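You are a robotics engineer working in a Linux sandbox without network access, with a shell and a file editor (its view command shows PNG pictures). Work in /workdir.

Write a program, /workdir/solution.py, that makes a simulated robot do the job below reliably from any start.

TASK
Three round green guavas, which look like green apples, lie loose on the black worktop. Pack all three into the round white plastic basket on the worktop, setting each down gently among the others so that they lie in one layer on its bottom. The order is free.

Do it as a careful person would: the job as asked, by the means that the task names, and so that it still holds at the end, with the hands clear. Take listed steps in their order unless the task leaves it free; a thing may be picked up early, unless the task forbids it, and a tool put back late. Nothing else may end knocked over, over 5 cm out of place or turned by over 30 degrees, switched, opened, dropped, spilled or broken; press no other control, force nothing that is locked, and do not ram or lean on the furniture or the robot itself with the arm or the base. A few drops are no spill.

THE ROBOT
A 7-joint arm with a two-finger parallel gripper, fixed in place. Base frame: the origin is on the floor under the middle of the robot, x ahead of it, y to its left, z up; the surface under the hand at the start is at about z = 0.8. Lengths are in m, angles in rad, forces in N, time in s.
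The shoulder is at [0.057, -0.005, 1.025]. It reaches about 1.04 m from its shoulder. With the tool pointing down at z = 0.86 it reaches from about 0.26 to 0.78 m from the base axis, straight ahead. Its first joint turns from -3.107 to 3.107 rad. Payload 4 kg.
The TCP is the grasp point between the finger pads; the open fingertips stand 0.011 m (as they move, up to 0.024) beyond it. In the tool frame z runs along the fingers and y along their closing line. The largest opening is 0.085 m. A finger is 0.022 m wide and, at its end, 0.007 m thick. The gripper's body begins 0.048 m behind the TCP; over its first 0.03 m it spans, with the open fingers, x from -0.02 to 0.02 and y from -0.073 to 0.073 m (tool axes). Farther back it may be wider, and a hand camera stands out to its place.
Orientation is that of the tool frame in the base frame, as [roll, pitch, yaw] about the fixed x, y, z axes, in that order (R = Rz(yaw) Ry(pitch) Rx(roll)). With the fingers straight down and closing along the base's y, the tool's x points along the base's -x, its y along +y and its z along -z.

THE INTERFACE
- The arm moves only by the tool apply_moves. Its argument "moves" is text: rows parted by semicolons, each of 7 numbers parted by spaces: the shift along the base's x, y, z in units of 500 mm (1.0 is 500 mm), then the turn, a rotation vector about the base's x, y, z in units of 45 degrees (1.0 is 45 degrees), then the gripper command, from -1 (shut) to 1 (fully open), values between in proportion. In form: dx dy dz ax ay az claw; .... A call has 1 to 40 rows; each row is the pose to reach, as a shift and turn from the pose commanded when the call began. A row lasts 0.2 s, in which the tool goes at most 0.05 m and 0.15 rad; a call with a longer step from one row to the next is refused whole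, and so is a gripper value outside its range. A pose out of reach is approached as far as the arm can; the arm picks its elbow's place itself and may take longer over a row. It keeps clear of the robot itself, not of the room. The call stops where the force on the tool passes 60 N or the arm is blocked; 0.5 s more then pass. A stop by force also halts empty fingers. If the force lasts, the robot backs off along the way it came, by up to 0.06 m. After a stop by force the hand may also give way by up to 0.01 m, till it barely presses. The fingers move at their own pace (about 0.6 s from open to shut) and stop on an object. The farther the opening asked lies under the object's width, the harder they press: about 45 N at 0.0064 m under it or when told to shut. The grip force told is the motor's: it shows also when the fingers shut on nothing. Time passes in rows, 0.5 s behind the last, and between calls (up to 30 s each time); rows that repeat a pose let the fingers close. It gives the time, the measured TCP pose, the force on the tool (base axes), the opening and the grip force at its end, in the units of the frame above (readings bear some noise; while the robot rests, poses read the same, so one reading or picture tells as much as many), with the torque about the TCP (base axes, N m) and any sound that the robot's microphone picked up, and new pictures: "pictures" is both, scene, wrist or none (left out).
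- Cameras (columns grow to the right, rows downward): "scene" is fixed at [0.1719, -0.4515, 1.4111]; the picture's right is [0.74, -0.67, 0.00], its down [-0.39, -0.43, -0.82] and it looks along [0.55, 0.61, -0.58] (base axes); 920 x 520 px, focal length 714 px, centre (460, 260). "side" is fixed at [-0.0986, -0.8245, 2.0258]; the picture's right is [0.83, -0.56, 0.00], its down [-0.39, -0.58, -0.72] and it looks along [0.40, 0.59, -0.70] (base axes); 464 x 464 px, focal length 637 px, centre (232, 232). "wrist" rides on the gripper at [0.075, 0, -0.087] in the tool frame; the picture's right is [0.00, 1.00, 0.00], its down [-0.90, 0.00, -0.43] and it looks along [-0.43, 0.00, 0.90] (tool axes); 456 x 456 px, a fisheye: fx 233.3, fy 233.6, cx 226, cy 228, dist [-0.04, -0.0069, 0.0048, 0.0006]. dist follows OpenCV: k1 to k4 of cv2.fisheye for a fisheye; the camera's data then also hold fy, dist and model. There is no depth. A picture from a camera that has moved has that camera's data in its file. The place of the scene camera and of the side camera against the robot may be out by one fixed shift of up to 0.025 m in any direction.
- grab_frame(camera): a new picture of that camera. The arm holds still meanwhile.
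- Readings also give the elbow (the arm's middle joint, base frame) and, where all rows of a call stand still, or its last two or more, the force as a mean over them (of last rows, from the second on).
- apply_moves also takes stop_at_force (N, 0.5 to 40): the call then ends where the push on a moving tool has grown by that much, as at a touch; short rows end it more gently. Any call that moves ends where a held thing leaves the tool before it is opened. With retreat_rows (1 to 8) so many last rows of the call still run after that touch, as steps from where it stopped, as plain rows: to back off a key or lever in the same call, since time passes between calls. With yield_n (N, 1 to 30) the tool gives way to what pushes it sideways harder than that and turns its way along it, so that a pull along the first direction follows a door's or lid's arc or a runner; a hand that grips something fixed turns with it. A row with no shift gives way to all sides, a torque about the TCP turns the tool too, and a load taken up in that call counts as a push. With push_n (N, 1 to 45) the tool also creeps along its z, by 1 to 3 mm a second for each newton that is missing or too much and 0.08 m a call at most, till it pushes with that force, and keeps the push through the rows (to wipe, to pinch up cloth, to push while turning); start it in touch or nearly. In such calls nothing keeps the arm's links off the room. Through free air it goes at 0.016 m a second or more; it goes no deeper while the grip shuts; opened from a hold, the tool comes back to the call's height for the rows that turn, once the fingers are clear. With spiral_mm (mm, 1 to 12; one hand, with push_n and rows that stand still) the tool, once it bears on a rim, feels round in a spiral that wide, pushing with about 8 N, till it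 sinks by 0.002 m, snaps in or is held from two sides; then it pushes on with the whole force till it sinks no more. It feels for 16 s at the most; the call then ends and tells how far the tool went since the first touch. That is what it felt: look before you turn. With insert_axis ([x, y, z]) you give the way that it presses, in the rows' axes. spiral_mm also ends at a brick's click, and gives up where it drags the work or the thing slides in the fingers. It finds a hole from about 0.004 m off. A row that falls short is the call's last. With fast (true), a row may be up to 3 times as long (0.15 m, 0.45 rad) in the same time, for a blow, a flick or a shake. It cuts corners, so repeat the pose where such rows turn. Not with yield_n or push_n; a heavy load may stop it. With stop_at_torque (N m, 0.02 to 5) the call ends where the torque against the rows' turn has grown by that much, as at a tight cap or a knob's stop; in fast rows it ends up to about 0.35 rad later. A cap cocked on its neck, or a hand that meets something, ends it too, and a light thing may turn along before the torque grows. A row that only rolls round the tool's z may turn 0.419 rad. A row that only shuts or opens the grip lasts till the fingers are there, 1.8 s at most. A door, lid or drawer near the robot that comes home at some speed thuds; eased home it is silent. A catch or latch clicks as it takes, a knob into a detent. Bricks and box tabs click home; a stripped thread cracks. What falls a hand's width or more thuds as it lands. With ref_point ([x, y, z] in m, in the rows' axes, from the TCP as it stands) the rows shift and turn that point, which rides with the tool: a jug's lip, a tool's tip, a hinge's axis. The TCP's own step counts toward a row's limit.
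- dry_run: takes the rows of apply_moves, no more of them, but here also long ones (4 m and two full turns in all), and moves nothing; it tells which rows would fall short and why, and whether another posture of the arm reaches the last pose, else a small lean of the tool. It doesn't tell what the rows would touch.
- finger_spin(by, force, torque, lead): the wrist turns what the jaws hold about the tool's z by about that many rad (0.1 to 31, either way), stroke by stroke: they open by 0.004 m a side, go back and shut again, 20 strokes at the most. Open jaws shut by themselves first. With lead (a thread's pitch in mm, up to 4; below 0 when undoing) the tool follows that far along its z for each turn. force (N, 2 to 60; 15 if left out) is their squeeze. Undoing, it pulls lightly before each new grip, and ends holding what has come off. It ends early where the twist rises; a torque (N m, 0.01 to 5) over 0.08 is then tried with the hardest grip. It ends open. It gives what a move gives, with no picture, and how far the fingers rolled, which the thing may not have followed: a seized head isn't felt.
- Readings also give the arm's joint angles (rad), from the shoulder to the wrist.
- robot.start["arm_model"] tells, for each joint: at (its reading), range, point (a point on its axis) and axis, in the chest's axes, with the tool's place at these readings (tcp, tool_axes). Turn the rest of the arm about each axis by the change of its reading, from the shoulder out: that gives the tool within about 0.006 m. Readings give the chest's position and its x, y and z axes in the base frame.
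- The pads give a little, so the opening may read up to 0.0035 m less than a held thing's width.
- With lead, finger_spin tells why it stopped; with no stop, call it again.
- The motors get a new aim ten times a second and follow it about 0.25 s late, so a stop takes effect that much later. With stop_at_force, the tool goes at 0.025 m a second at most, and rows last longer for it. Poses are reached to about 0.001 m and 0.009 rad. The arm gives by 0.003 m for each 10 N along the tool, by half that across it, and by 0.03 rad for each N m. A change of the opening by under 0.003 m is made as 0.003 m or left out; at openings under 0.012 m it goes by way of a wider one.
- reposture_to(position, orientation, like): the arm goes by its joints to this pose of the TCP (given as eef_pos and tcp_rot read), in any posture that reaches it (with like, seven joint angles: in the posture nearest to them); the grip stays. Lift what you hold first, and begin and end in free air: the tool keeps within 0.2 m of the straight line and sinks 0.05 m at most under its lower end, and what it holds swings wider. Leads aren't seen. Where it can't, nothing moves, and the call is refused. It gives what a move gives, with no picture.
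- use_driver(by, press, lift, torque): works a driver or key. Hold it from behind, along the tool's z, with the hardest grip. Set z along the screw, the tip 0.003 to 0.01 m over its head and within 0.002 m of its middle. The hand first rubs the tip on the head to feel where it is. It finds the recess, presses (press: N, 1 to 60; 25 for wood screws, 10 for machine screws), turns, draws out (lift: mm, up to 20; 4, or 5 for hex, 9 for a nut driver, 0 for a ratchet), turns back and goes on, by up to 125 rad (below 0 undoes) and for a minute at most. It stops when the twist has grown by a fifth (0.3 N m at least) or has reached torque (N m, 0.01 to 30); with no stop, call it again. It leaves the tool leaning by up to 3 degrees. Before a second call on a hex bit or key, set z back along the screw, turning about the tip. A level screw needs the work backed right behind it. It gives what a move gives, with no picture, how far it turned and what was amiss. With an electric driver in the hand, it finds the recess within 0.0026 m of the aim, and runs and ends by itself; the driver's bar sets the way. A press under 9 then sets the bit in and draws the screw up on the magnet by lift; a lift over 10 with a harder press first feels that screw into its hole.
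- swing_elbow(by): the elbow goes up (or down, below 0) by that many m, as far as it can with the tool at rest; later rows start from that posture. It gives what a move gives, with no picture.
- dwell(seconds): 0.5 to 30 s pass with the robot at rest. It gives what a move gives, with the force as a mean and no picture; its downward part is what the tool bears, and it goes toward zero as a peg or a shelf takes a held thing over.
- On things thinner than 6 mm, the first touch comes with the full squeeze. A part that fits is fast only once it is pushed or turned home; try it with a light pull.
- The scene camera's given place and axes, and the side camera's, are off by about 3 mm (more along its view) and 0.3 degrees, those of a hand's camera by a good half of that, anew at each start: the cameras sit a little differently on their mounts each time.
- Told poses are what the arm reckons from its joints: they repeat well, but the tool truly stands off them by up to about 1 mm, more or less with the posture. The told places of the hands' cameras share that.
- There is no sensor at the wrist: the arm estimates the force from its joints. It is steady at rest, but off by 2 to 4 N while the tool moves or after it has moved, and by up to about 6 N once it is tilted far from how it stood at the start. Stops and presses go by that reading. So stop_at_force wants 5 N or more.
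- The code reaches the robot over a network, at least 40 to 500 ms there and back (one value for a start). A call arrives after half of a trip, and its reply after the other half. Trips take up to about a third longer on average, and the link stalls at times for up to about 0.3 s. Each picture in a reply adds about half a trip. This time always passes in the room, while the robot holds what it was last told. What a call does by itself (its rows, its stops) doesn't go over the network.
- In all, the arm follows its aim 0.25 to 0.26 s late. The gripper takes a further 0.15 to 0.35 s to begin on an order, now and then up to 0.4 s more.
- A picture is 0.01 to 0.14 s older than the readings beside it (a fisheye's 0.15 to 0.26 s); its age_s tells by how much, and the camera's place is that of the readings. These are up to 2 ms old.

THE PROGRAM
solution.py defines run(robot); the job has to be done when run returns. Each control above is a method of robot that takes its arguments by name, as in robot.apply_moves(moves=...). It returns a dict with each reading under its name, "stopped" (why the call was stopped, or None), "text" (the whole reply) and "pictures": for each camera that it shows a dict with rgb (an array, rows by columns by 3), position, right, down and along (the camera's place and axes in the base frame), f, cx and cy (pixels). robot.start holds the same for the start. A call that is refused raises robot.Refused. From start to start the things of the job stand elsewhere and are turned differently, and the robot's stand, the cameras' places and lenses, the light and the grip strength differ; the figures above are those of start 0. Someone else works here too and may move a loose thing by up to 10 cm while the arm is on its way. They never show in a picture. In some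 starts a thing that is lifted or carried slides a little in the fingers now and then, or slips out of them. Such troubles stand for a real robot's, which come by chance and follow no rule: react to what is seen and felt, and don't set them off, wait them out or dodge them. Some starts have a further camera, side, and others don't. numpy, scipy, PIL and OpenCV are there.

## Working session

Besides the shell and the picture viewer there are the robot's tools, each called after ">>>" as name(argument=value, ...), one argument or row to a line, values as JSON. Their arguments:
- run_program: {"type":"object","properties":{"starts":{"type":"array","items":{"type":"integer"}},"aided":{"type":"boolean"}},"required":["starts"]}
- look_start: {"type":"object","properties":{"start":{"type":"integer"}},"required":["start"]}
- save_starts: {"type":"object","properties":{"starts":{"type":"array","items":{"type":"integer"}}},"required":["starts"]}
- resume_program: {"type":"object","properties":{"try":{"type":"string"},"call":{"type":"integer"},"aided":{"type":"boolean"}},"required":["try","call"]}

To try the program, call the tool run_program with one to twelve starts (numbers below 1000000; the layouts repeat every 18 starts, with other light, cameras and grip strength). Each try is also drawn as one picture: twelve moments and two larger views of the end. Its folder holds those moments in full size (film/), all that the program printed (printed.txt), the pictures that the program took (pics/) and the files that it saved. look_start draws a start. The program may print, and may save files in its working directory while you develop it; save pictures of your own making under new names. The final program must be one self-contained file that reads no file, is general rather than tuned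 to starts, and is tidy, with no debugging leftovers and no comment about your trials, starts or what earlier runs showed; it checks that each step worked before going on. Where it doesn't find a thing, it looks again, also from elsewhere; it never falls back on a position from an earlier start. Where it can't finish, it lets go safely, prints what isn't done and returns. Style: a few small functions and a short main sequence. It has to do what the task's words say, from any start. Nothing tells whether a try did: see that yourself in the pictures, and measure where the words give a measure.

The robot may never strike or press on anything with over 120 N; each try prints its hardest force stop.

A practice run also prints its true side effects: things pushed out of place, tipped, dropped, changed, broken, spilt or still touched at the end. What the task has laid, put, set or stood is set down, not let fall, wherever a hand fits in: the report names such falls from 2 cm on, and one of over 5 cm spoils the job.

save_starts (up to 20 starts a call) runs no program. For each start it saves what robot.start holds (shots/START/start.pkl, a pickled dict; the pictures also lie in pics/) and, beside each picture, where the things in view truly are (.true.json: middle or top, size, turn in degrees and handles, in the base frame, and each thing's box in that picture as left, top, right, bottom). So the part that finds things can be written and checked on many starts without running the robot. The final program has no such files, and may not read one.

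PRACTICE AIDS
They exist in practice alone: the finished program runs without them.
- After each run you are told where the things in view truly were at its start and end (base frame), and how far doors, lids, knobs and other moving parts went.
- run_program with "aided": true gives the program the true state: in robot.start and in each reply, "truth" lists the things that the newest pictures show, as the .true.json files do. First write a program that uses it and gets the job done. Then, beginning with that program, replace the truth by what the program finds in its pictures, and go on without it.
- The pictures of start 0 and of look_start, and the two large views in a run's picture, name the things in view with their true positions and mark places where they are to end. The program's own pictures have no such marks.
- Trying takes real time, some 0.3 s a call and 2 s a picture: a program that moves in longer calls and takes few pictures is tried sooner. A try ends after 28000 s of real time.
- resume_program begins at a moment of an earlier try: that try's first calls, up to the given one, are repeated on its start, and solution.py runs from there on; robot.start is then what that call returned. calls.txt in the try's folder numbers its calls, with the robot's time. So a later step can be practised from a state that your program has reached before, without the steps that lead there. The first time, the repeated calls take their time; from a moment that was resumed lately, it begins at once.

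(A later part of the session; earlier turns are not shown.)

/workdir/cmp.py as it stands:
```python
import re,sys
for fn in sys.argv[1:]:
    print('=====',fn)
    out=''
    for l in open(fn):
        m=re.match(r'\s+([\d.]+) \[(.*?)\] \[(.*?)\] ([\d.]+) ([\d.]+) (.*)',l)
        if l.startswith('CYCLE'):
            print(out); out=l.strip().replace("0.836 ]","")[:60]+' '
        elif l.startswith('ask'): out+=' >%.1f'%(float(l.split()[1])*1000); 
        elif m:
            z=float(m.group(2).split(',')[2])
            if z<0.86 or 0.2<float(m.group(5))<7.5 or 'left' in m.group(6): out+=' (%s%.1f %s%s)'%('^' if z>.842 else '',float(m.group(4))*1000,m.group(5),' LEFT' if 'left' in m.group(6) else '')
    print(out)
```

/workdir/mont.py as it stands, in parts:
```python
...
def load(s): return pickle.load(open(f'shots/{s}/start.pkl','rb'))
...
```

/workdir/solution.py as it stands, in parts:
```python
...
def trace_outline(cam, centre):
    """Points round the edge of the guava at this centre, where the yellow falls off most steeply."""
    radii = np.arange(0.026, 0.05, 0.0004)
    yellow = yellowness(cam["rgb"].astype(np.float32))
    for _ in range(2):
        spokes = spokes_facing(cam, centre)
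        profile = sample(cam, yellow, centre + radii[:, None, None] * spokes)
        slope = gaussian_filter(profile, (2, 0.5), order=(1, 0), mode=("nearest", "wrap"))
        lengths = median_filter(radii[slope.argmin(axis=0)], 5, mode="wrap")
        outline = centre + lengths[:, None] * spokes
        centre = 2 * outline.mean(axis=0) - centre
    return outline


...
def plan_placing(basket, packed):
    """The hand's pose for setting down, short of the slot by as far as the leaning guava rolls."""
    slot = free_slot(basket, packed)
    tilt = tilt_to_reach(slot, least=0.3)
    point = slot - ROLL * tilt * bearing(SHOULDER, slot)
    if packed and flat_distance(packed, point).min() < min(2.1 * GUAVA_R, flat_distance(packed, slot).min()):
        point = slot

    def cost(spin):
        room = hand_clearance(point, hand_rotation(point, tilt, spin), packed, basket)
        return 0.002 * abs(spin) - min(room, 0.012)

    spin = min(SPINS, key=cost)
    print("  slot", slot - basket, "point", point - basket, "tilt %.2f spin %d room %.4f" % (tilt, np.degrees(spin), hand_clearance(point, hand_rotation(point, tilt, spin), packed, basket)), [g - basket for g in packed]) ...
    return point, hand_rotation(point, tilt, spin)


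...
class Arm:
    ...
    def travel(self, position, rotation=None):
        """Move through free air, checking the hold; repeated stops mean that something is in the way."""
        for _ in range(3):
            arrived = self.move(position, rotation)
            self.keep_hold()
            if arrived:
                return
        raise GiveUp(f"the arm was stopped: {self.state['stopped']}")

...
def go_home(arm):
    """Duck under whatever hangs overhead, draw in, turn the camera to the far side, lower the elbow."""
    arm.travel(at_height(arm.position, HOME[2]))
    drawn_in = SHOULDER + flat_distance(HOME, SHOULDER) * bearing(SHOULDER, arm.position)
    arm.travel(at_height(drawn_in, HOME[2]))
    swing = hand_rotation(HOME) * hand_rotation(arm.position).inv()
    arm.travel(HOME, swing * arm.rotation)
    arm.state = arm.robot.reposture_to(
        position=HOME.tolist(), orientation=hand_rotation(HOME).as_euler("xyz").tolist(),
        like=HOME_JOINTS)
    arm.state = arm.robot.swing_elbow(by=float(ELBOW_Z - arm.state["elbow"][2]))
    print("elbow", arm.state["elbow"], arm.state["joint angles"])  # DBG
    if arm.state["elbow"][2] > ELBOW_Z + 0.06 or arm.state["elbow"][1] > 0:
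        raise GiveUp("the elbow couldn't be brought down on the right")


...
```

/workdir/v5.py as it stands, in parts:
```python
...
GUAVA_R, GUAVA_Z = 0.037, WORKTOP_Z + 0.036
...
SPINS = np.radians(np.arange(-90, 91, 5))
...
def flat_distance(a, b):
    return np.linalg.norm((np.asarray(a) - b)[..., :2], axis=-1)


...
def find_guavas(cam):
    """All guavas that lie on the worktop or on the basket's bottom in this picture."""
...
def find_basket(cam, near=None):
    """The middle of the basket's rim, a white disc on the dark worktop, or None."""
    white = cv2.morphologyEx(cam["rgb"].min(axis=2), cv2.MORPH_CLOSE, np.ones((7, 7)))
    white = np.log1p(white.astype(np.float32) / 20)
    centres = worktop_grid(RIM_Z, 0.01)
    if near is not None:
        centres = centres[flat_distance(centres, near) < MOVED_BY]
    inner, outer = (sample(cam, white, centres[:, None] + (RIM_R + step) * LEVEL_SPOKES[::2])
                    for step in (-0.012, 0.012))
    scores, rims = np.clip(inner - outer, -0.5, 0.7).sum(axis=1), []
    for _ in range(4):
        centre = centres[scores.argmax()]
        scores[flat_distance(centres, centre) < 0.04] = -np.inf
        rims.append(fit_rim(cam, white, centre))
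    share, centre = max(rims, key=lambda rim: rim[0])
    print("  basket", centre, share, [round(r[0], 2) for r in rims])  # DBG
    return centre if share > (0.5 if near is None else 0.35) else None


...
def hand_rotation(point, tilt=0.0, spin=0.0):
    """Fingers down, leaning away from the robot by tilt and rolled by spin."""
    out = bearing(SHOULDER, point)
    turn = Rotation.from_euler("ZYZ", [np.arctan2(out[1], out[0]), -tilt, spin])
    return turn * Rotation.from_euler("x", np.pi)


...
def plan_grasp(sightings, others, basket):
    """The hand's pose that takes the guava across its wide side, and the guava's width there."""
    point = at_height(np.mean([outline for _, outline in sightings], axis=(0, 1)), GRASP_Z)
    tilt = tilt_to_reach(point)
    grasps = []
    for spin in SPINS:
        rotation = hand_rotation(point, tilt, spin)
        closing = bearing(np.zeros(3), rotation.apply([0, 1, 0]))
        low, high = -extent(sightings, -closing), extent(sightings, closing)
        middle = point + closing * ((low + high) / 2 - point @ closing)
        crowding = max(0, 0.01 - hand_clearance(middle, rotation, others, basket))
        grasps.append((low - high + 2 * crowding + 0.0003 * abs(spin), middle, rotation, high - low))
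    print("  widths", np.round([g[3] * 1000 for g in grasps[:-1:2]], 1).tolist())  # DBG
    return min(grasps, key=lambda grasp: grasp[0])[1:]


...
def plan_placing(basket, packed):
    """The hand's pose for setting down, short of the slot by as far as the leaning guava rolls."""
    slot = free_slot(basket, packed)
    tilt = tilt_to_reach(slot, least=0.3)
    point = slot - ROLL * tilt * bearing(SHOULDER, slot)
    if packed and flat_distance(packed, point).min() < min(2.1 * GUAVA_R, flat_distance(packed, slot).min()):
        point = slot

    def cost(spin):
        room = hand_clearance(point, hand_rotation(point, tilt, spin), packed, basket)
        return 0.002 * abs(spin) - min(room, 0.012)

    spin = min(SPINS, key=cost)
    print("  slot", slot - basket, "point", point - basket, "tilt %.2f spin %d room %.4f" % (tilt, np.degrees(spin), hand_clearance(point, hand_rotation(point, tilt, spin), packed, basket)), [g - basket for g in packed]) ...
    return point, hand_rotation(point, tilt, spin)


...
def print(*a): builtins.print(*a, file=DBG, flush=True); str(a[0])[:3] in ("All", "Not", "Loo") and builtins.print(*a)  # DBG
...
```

>>> run_program(
  starts=[26,0,13],
  aided=true,
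)

```text
start 26: the program ran to its end; ended at 247 s after 135 calls; force stops 0; side effects: none; picture: runs/032_start26/film.png
truly, at the start (base frame, m): guava middle [0.559, -0.148, 0.835], turned 16.0 degrees; guava basket top [0.735, 0.035, 0.804], turned -135.0 degrees; guava middle [0.433, -0.211, 0.833], turned -84.0 degrees; guava middle [0.301, 0.159, 0.835], turned 32.0 degrees; second ring key middle [0.385, 0.237, 0.806], slid to -0.0 (shut 0.0, open 0.002); hob plus key middle [0.3, 0.322, 0.806], slid to -0.0 (shut 0.0, open 0.002); hob power key middle [0.258, 0.364, 0.806], slid to -0.0 (shut 0.0, open 0.002); bag of greens middle [0.689, 0.31, 0.893]; plastic basket middle [0.735, 0.035, 0.83], turned -135.0 degrees; hob minus key middle [0.216, 0.407, 0.806], slid to -0.0 (shut 0.0, open 0.002); bag of dried onions middle [0.481, 0.088, 1.46], turned -135.0 degrees
truly, at the end (base frame, m): guava middle [0.769, -0.002, 0.839], turned 140.0 degrees; guava basket top [0.735, 0.035, 0.804], turned -135.0 degrees; guava middle [0.739, 0.082, 0.837], turned -104.0 degrees; guava middle [0.694, 0.016, 0.839], turned -72.0 degrees; plastic basket middle [0.735, 0.035, 0.83], turned -135.0 degrees; sugar jar lid middle [0.877, 0.149, 0.944], turned -85.0 degrees; pepper jar lid middle [0.829, -0.153, 0.944], turned -100.0 degrees; sugar jar middle [0.877, 0.149, 0.874], turned -85.0 degrees; salt jar lid middle [0.902, -0.071, 0.944], turned -60.0 degrees; pepper jar middle [0.829, -0.153, 0.874], turned -100.0 degrees; salt jar middle [0.902, -0.071, 0.874], turned -60.0 degrees; bag of greens middle [0.689, 0.31, 0.893]; fish sauce bottle middle [0.948, 0.064, 0.934], turned -95.0 degrees; fish sauce bottle cap middle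 [0.948, 0.064, 1.063], turned -95.0 degrees; fried shallots jar middle [0.868, 0.253, 0.88], turned -75.0 degrees; net of ginger middle [0.876, 0.261, 1.061], turned -45.0 degrees
truly, parts that move: second ring key slides from 0 (shut) to 2 (open) mm: -0 at the start, -0 to -0 on the way, -0 at the end; hob plus key slides from 0 (shut) to 2 (open) mm: -0 at the start, -0 to -0 on the way, -0 at the end; hob power key slides from 0 (shut) to 2 (open) mm: -0 at the start, -0 to -0 on the way, -0 at the end; hob minus key slides from 0 (shut) to 2 (open) mm: -0 at the start, -0 to -0 on the way, -0 at the end; flask carrying handle turns from -130 (shut) to 0 (open) degrees: 0 at the start, 0 to 0 on the way, 0 at the end; kettle switch turns from 0 (shut) to 14 (open) degrees: 0 at the start, 0 to 0 on the way, 0 at the end; first ring key slides from 0 (shut) to 2 (open) mm: -0 at the start, -0 to -0 on the way, -0 at the end
All three guavas lie on the basket's bottom.

start 0: the program ran to its end; ended at 203 s after 130 calls; force stops 0; side effects: guava broken; picture: runs/032_start0/film.png
truly, at the start (base frame, m): guava middle [0.663, -0.178, 0.835], turned -71.0 degrees; guava basket top [0.841, 0.071, 0.804], turned -135.0 degrees; guava middle [0.632, -0.006, 0.833], turned -124.0 degrees; guava middle [0.464, 0.199, 0.835], turned -84.0 degrees; second ring key middle [0.491, 0.272, 0.806], slid to -0.0 (shut 0.0, open 0.002); plastic basket middle [0.841, 0.071, 0.83], turned -135.0 degrees; bag of dried onions middle [0.587, 0.124, 1.46], turned -135.0 degrees; pepper jar lid middle [0.936, -0.118, 0.944], turned -100.0 degrees; plastic bowl middle [0.813, -0.247, 0.827], turned -135.0 degrees; hob plus key middle [0.407,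 0.357, 0.806], slid to -0.0 (shut 0.0, open 0.002); bag of greens middle [0.795, 0.345, 0.893]; pepper jar middle [0.936, -0.118, 0.874], turned -100.0 degrees
truly, at the end (base frame, m): guava middle [0.864, 0.114, 0.839], turned -95.0 degrees; guava basket top [0.841, 0.071, 0.804], turned -135.0 degrees; guava middle [0.879, 0.026, 0.836], turned -44.0 degrees; guava middle [0.81, 0.061, 0.839], turned -75.0 degrees; plastic basket middle [0.841, 0.071, 0.83], turned -135.0 degrees; sugar jar lid middle [0.983, 0.184, 0.944], turned -85.0 degrees; pepper jar lid middle [0.936, -0.118, 0.944], turned -100.0 degrees; salt jar lid middle [1.008, -0.035, 0.944], turned -60.0 degrees; sugar jar middle [0.983, 0.184, 0.874], turned -85.0 degrees; pepper jar middle [0.936, -0.118, 0.874], turned -100.0 degrees; salt jar middle [1.008, -0.035, 0.874], turned -60.0 degrees; bag of greens middle [0.795, 0.345, 0.893]; fish sauce bottle middle [1.054, 0.099, 0.934], turned -95.0 degrees; fish sauce bottle cap middle [1.054, 0.099, 1.063], turned -95.0 degrees; fried shallots jar middle [0.974, 0.288, 0.88], turned -75.0 degrees; net of ginger middle [0.982, 0.297, 1.061], turned -45.0 degrees
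truly, parts that move: second ring key slides from 0 (shut) to 2 (open) mm: -0 at the start, -0 to -0 on the way, -0 at the end; hob plus key slides from 0 (shut) to 2 (open) mm: -0 at the start, -0 to -0 on the way, -0 at the end; hob power key slides from 0 (shut) to 2 (open) mm: -0 at the start, -0 to -0 on the way, -0 at the end; flask carrying handle turns from -130 (shut) to 0 (open) degrees: 0 at the start, 0 to 0 on the way, 0 at the end; hob minus key slides from 0 (shut) to 2 (open) mm: -0 at the start, -0 to -0 on the way, -0 at the end; first ring key slides from 0 (shut) to 2 (open) mm: -0 at the start, -0 to -0 on the way, -0 at the end; kettle switch turns from 0 (shut) to 14 (open) degrees: 0 at the start, 0 to 0 on the way, 0 at the end
All three guavas lie on the basket's bottom.

start 13: the program ran to its end; ended at 235 s after 135 calls; force stops 0; side effects: none; picture: runs/032_start13/film.png
truly, at the start (base frame, m): guava middle [0.67, -0.067, 0.835], turned -80.0 degrees; guava basket top [0.806, 0.106, 0.804], turned -135.0 degrees; guava middle [0.579, 0.081, 0.833], turned 55.0 degrees; guava middle [0.318, 0.287, 0.835], turned -23.0 degrees; second ring key middle [0.456, 0.308, 0.806], slid to -0.0 (shut 0.0, open 0.002); hob plus key middle [0.371, 0.393, 0.806], slid to -0.0 (shut 0.0, open 0.002); hob power key middle [0.329, 0.435, 0.806], slid to -0.0 (shut 0.0, open 0.002); plastic basket middle [0.806, 0.106, 0.83], turned -135.0 degrees; bag of greens middle [0.759, 0.38, 0.893]
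truly, at the end (base frame, m): guava middle [0.864, 0.109, 0.834], turned -21.0 degrees; guava basket top [0.806, 0.106, 0.804], turned -135.0 degrees; guava middle [0.781, 0.151, 0.837], turned 92.0 degrees; guava middle [0.795, 0.079, 0.839], turned -29.0 degrees; plastic basket middle [0.806, 0.106, 0.83], turned -135.0 degrees; sugar jar lid middle [0.947, 0.219, 0.944], turned -85.0 degrees; pepper jar lid middle [0.9, -0.083, 0.944], turned -100.0 degrees; salt jar lid middle [0.973, 0.0, 0.944], turned -60.0 degrees; sugar jar middle [0.947, 0.219, 0.874], turned -85.0 degrees; pepper jar middle [0.9, -0.083, 0.874], turned -100.0 degrees; salt jar middle [0.973, 0.0, 0.874], turned -60.0 degrees; fish sauce bottle middle [1.018, 0.135, 0.934], turned -95.0 degrees; bag of greens middle [0.757, 0.382, 0.893]; fish sauce bottle cap middle [1.018, 0.135, 1.063], turned -95.0 degrees; fried shallots jar middle [0.938, 0.323, 0.88], turned -75.0 degrees; sealed still water bottle middle [1.054, 0.043, 0.935], turned -95.0 degrees
truly, parts that move: second ring key slides from 0 (shut) to 2 (open) mm: -0 at the start, -0 to -0 on the way, -0 at the end; hob plus key slides from 0 (shut) to 2 (open) mm: -0 at the start, -0 to -0 on the way, -0 at the end; hob power key slides from 0 (shut) to 2 (open) mm: -0 at the start, -0 to -0 on the way, -0 at the end; hob minus key slides from 0 (shut) to 2 (open) mm: -0 at the start, -0 to -0 on the way, -0 at the end; flask carrying handle turns from -130 (shut) to 0 (open) degrees: 0 at the start, 0 to 0 on the way, 0 at the end; first ring key slides from 0 (shut) to 2 (open) mm: -0 at the start, -0 to -0 on the way, -0 at the end; kettle switch turns from 0 (shut) to 14 (open) degrees: 0 at the start, 0 to 0 on the way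, 0 at the end
All three guavas lie on the basket's bottom.
```

```bash
cd /workdir && python cmp.py runs/032_*/dbg.txt | cut -c1-330; grep -A3 DROP runs/032_start0/dbg.txt | cut -c1-200; grep -A7 "FAKE basket" runs/032_start13/dbg.txt | cut -c1-160
```

```text
===== runs/032_start0/dbg.txt

CYCLE [ 0.6325 -0.0051  0.834 ] w 77.7 dir 39  (85.3 0.0) >67.2 (70.0 14.1) (^85.3 0.2) >67.2 (^68.4 3.5) >62.2 (^64.3 8.6) (^64.3 8.3) (^64.0 11.4) (^64.0 10.0) >85.0 (^85.3 0.0)
CYCLE [ 0.6636 -0.1774  0.834 ] w 78.3 dir 88  (85.3 0.1) >67.8 (70.4 14.5) (^70.8 10.6) (^70.8 10.5) >85.0 (^85.3 0.9)
CYCLE [0.4652 0.1986 0.834 ] w 78.6 dir 91  (85.3 0.0) >68.1 (71.6 15.9) (^71.2 13.4) (^71.2 13.7) >85.0 (^85.3 0.1)
===== runs/032_start13/dbg.txt

CYCLE [ 0.6702 -0.0648  0.834 ] w 78.6 dir 94  (85.0 0.0) >68.1 (72.9 13.9) (^85.0 0.0) >68.1 (^72.5 14.5) (^72.2 13.6) (^72.2 13.4) (^72.2 12.6) >85.0 (^85.0 0.2)
CYCLE [0.5789 0.0815 0.834 ] w 78.5 dir 33  (85.0 0.1) >68.0 (72.5 13.3) (^72.5 12.4) (72.5 12.7) >85.0 (^84.6 0.7)
CYCLE [0.3165 0.2891 0.834 ] w 78.3 dir 143  (84.6 0.0) >67.8 (72.9 14.4) (^72.5 14.1) (^72.5 14.2) >85.0 (^84.6 0.0)
===== runs/032_start26/dbg.txt

CYCLE [ 0.5596 -0.1465  0.834 ] w 78.0 dir 13  (85.1 0.1) >67.5 (71.0 15.6) (^85.1 0.1) >67.5 (^71.8 13.6) (^71.0 13.5) (^71.0 13.2) (^71.0 13.6) >85.0 (^85.1 0.2)
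CYCLE [ 0.4335 -0.2102  0.834 ] w 77.8 dir 70  (85.1 0.1) >67.3 (70.3 12.7) (^70.3 11.6) (70.3 11.7) >85.0 (84.7 0.1)
CYCLE [0.3009 0.1605 0.834 ] w 78.2 dir 23  (84.7 0.0) >67.7 (72.2 14.9) (^71.8 13.0) (^71.8 12.6) >85.0 (^85.1 0.0)
DROP 1 2
    56.5 [0.6322, -0.0048, 0.8457] [-0.3, 0.2, 0.6] 0.0853 0.2  []
ask 0.06720488172428625
    58.1 [0.6324, -0.0048, 0.8462] [0.6, 1.3, 1.3] 0.0684 3.5  []
FAKE basket [-0.0737  0.0676  0.    ]
  slot [ 0.0125  0.0453 -0.02  ] point [ 0.0053  0.043  -0.02  ] tilt 0.30 spin -55 room 0.0123 []
    73.0 [0.7393, 0.215, 0.9258] [1.3, -7.3, -4.6] 0.0722 12.4  []
  basket [0.8068 0.1072 0.86  ] 0.4166666666666667 [np.float64(0.42), np.float64(0.3), np.float64(0.18), np.float64(0.13)]
    76.9 [0.5586, 0.1338, 0.9542] [1.6, -0.8, -3.7] 0.0722 13.1  []
  basket [0.8043 0.1083 0.86  ] 0.6833333333333333 [np.float64(0.65), np.float64(0.68), np.float64(0.12), np.float64(0.23)]
    79.3 [0.6266, 0.0825, 0.9549] [1.1, -1.3, -4.3] 0.0722 12.7  []
  basket [0.8055 0.1085 0.86  ] 0.8666666666666667 [np.float64(0.87), np.float64(0.22), np.float64(0.22), np.float64(0.18)]
--
FAKE basket [-0.0962  0.0272  0.    ]
  slot [-0.0241  0.0404 -0.02  ] point [-0.0313  0.0383 -0.02  ] tilt 0.30 spin -40 room 0.0129 [array([ 0.0537,  0.0008, -0.024 ])]
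    144.5 [0.6791, 0.1737, 0.9246] [0.8, -1.6, -4.7] 0.0725 13.2  []
  basket [0.8059 0.1077 0.86  ] 0.6 [np.float64(0.6), np.float64(0.22), np.float64(0.15), np.float64(0.25)]
    147.7 [0.5346, 0.0988, 0.9547] [1.3, -1.1, -4.6] 0.0725 12.3  []
  basket [0.8041 0.1083 0.86  ] 0.65 [np.float64(0.65), np.float64(0.22), np.float64(0.2), np.float64(0.17)]
    150.3 [0.6269, 0.0823, 0.9556] [1.5, -2.0, -4.8] 0.0725 12.3  []
  basket [0.8051 0.1085 0.86  ] 0.85 [np.float64(0.85), np.float64(0.18), np.float64(0.22), np.float64(0.2)]
--
FAKE basket [-0.0219  0.0976  0.    ]
  slot [-0.0191 -0.0429 -0.02  ] point [-0.0264 -0.0446 -0.02  ] tilt 0.30 spin 29 room 0.0127 [array([ 0.0543,  0.0008, -0.024 ]), array([-0.0249,  0.0443, -0.
    211.5 [0.7584, 0.1618, 0.9247] [-0.5, -0.9, -6.7] 0.0725 14.2  []
  basket [0.8047 0.1079 0.86  ] 0.6 [np.float64(0.6), np.float64(0.25), np.float64(0.17), np.float64(0.2)]
    214.5 [0.6112, 0.1573, 0.9554] [2.6, -0.6, -5.2] 0.0725 14.5  []
  basket [0.805  0.1084 0.86  ] 0.7833333333333333 [np.float64(0.78), np.float64(0.18), np.float64(0.13), np.float64(0.25)]
    217.0 [0.6273, 0.0816, 0.9547] [2.5, -3.9, -4.4] 0.0725 14.7  []
  basket [0.8057 0.1085 0.86  ] 0.8 [np.float64(0.8), np.float64(0.22), np.float64(0.22), np.float64(0.17)]
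```

```bash
cd /workdir && python - <<'EOF'
import re
s=''.join(l for l in open('v5.py') if '# DBG' not in l)
s=re.sub(r'\n{4,}','\n\n\n',s)
s=s.replace('''    if packed and flat_distance(packed, point).min() < min(2.1 * GUAVA_R, flat_distance(packed, slot).min()):
        point = slot
''','''    if packed:
        gap, slot_gap = (flat_distance(packed, spot).min() for spot in (point, slot))
        point = slot if gap < min(2.1 * GUAVA_R, slot_gap) else point
''')
s=s.replace('''    spin = min(SPINS, key=cost)
    return point, hand_rotation(point, tilt, spin)
''','''    return point, hand_rotation(point, tilt, min(SPINS, key=cost))
''')
s=s.replace('''        grasps.append((low - high + 2 * crowding + 0.0003 * abs(spin), middle, rotation, high - low))
''','''        cost = low - high + 2 * crowding + 0.0003 * abs(spin)
        grasps.append((cost, middle, rotation, high - low))
''')
s=s.replace('''    """The middle of the basket's rim, a white disc on the dark worktop, or None."""''','''    """The middle of the basket's rim, a white disc on the dark worktop, or None.

    Near a known place less of the rim has to show, since the hand may hide part of it.
    """''')
open('final.py','w').write(s)
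EOF
awk 'length>102{print FILENAME": "FNR": "length}' final.py; wc -l final.py; python -m pyflakes final.py 2>/dev/null; python - <<'EOF'
import re,ast
s=open('/workdir/final.py').read()
t=ast.parse(s)
names=set()
for n in t.body:
    if isinstance(n,ast.Assign):
        for x in ast.walk(n.targets[0]):
            if isinstance(x,ast.Name): names.add(x.id)
    elif isinstance(n,(ast.FunctionDef,ast.ClassDef)): names.add(n.name)
print('unused:',[n for n in names if len(re.findall(r'\b'+n+r'\b',s))<2])
import sys; sys.path.insert(0,'/workdir')
import final as S, pickle, numpy as np
L=pickle.load(open('/workdir/runs/030_start26/log.pkl','rb'))
st=pickle.load(open('/workdir/shots/0/start.pkl','rb'))
rng=np.random.default_rng(0)
for cam0 in (L[0][1], st['pictures']['scene']):
  for name,im in (('black',0*cam0['rgb']),('white',0*cam0['rgb']+255),('green',(0*cam0['rgb']+[150,190,70]).astype(np.uint8)),('noise',rng.integers(0,255,cam0['rgb'].shape).astype(np.uint8)),('real',cam0['rgb'])):
    cam=dict(cam0,rgb=im)
    print(name, S.find_guavas(cam), S.find_basket(cam), S.find_basket(cam,near=np.array([.93,0,.86])))
EOF
```

```text
final.py: 368: 105
final.py: 387: 104
579 final.py
unused: ['run']
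black [] None None
white [] None None
green [] None None
noise [] None None
real [array([ 0.5580832 , -0.14790868,  0.836     ])] [0.7390584  0.03877848 0.86      ] None
black [] None None
white [] None None
green [] None None
noise [] None None
real [array([ 0.66739629, -0.16909902,  0.836     ]), array([0.6357    , 0.00953388, 0.836     ]), array([0.46498931, 0.22175185, 0.836     ])] None [0.85465366 0.08807724 0.86      ]
```

```bash
cd /workdir && python - <<'EOF'
s=open('final.py').read()
s=s.replace('"""Move through free air, checking the hold; repeated stops mean that something is in the way."""','"""Move through free air, checking the hold; repeated stops mean something is in the way."""')
s=s.replace('"""Duck under whatever hangs overhead, draw in, turn the camera to the far side, lower the elbow."""','"""Duck under what hangs overhead, draw in, turn the camera to the far side, lower the elbow."""')
s=s.replace('"""Points round the edge of the guava at this centre, where the yellow falls off most steeply."""','"""Points round the edge of the guava at this centre, where the yellow falls off fastest."""')
s=s.replace('"""The hand\'s pose for setting down, short of the slot by as far as the leaning guava rolls."""','"""The hand\'s pose for setting down, short of the slot by as far as the guava will roll."""')
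open('final.py','w').write(s)
EOF
awk 'length>100{print FILENAME": "FNR": "length}' final.py; cp final.py solution.py; python -c "import solution"; grep -n -i -E "dbg|pickle|open\(|truth|print" solution.py; sed -n 500,580p solution.py
```

```text
final.py: 139: 101
final.py: 345: 102
555:            print(f"Looking again: {reason}")
576:        print("All three guavas lie on the basket's bottom.")
578:        print(f"Not all guavas are packed: {reason}")
    arm.taken_at = arm.position, arm.rotation
    arm.set_opening(width - GIVE)
    arm.keep_hold()
    arm.travel(arm.position + 0.012 * UP)


def carry(arm, basket):
    """Take the held guava to the basket, low over the worktop and rising to clear the rim."""
    distance = flat_distance(arm.position, basket)
    beside = basket + min(distance, RIM_R + 0.06) * bearing(basket, arm.position)
    arm.travel(at_height(beside, TRAVEL_Z), hand_rotation(beside, tilt_to_reach(beside, least=0.2)))


def lower(arm, z, margin):
    """Lower the held guava until it rests on something; True if that is at most margin over z."""
    arm.travel(at_height(arm.position, z + 0.045))
    for force in (5, 7, 7):
        arm.feel_to(at_height(arm.position, z - 0.014), force)
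        if arm.position[2] < z + 0.01:
            break
        arm.keep_hold()
    return arm.position[2] < z + margin


def set_down(arm, basket, packed):
    """Rest the held guava on a free part of the basket's bottom; look again if anything has moved.

    A guava that has slid in the fingers touches early, so later attempts allow a higher hand.
    """
    for margin in (0.016, 0.022, 0.028, 0.028):
        point, rotation = plan_placing(basket, packed)
        arm.travel(at_height(point, TRAVEL_Z), rotation)
        now = find_basket(arm.look(), near=basket)
        if now is not None and flat_distance(now, basket) < 0.012:
            if lower(arm, PLACE_Z, margin):
                return
            arm.travel(at_height(arm.position, TRAVEL_Z))
        basket, packed = inspect_basket(arm, basket)
    raise GiveUp("no free place was reached in the basket")


def pack(arm):
    """Go on until a picture shows all the guavas on the basket's bottom."""
    basket, missed = None, []
    for _ in range(12):
        basket, inside = inspect_basket(arm, basket)
        astray = [g for g in inside if flat_distance(g, basket) > PACKED_R]
        if len(inside) >= GUAVA_COUNT and not astray:
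            return
        place = astray[0] if astray else next_guava(arm, basket, GUAVA_COUNT - len(inside), missed)
        try:
            pick(arm, place, basket)
            carry(arm, basket)
            set_down(arm, basket, [g for g in inside if g is not place])
        except Miss as reason:
            print(f"Looking again: {reason}")
            missed.append(place)
        arm.release()
    raise GiveUp("too many attempts failed")


def let_go(arm):
    """Rest a guava that is still in the hand where it was taken, and clear the hand."""
    if arm.holding:
        position, rotation = arm.taken_at
        arm.move(at_height(arm.position, max(arm.position[2], TRAVEL_Z)))
        arm.move(at_height(position, TRAVEL_Z), rotation)
        arm.feel_to(at_height(arm.position, position[2] - 0.014), force=7)
    arm.release()


def run(robot):
    arm = Arm(robot)
    try:
        go_home(arm)
        pack(arm)
        print("All three guavas lie on the basket's bottom.")
    except (GiveUp, robot.Refused) as reason:
        print(f"Not all guavas are packed: {reason}")
        let_go(arm)
```

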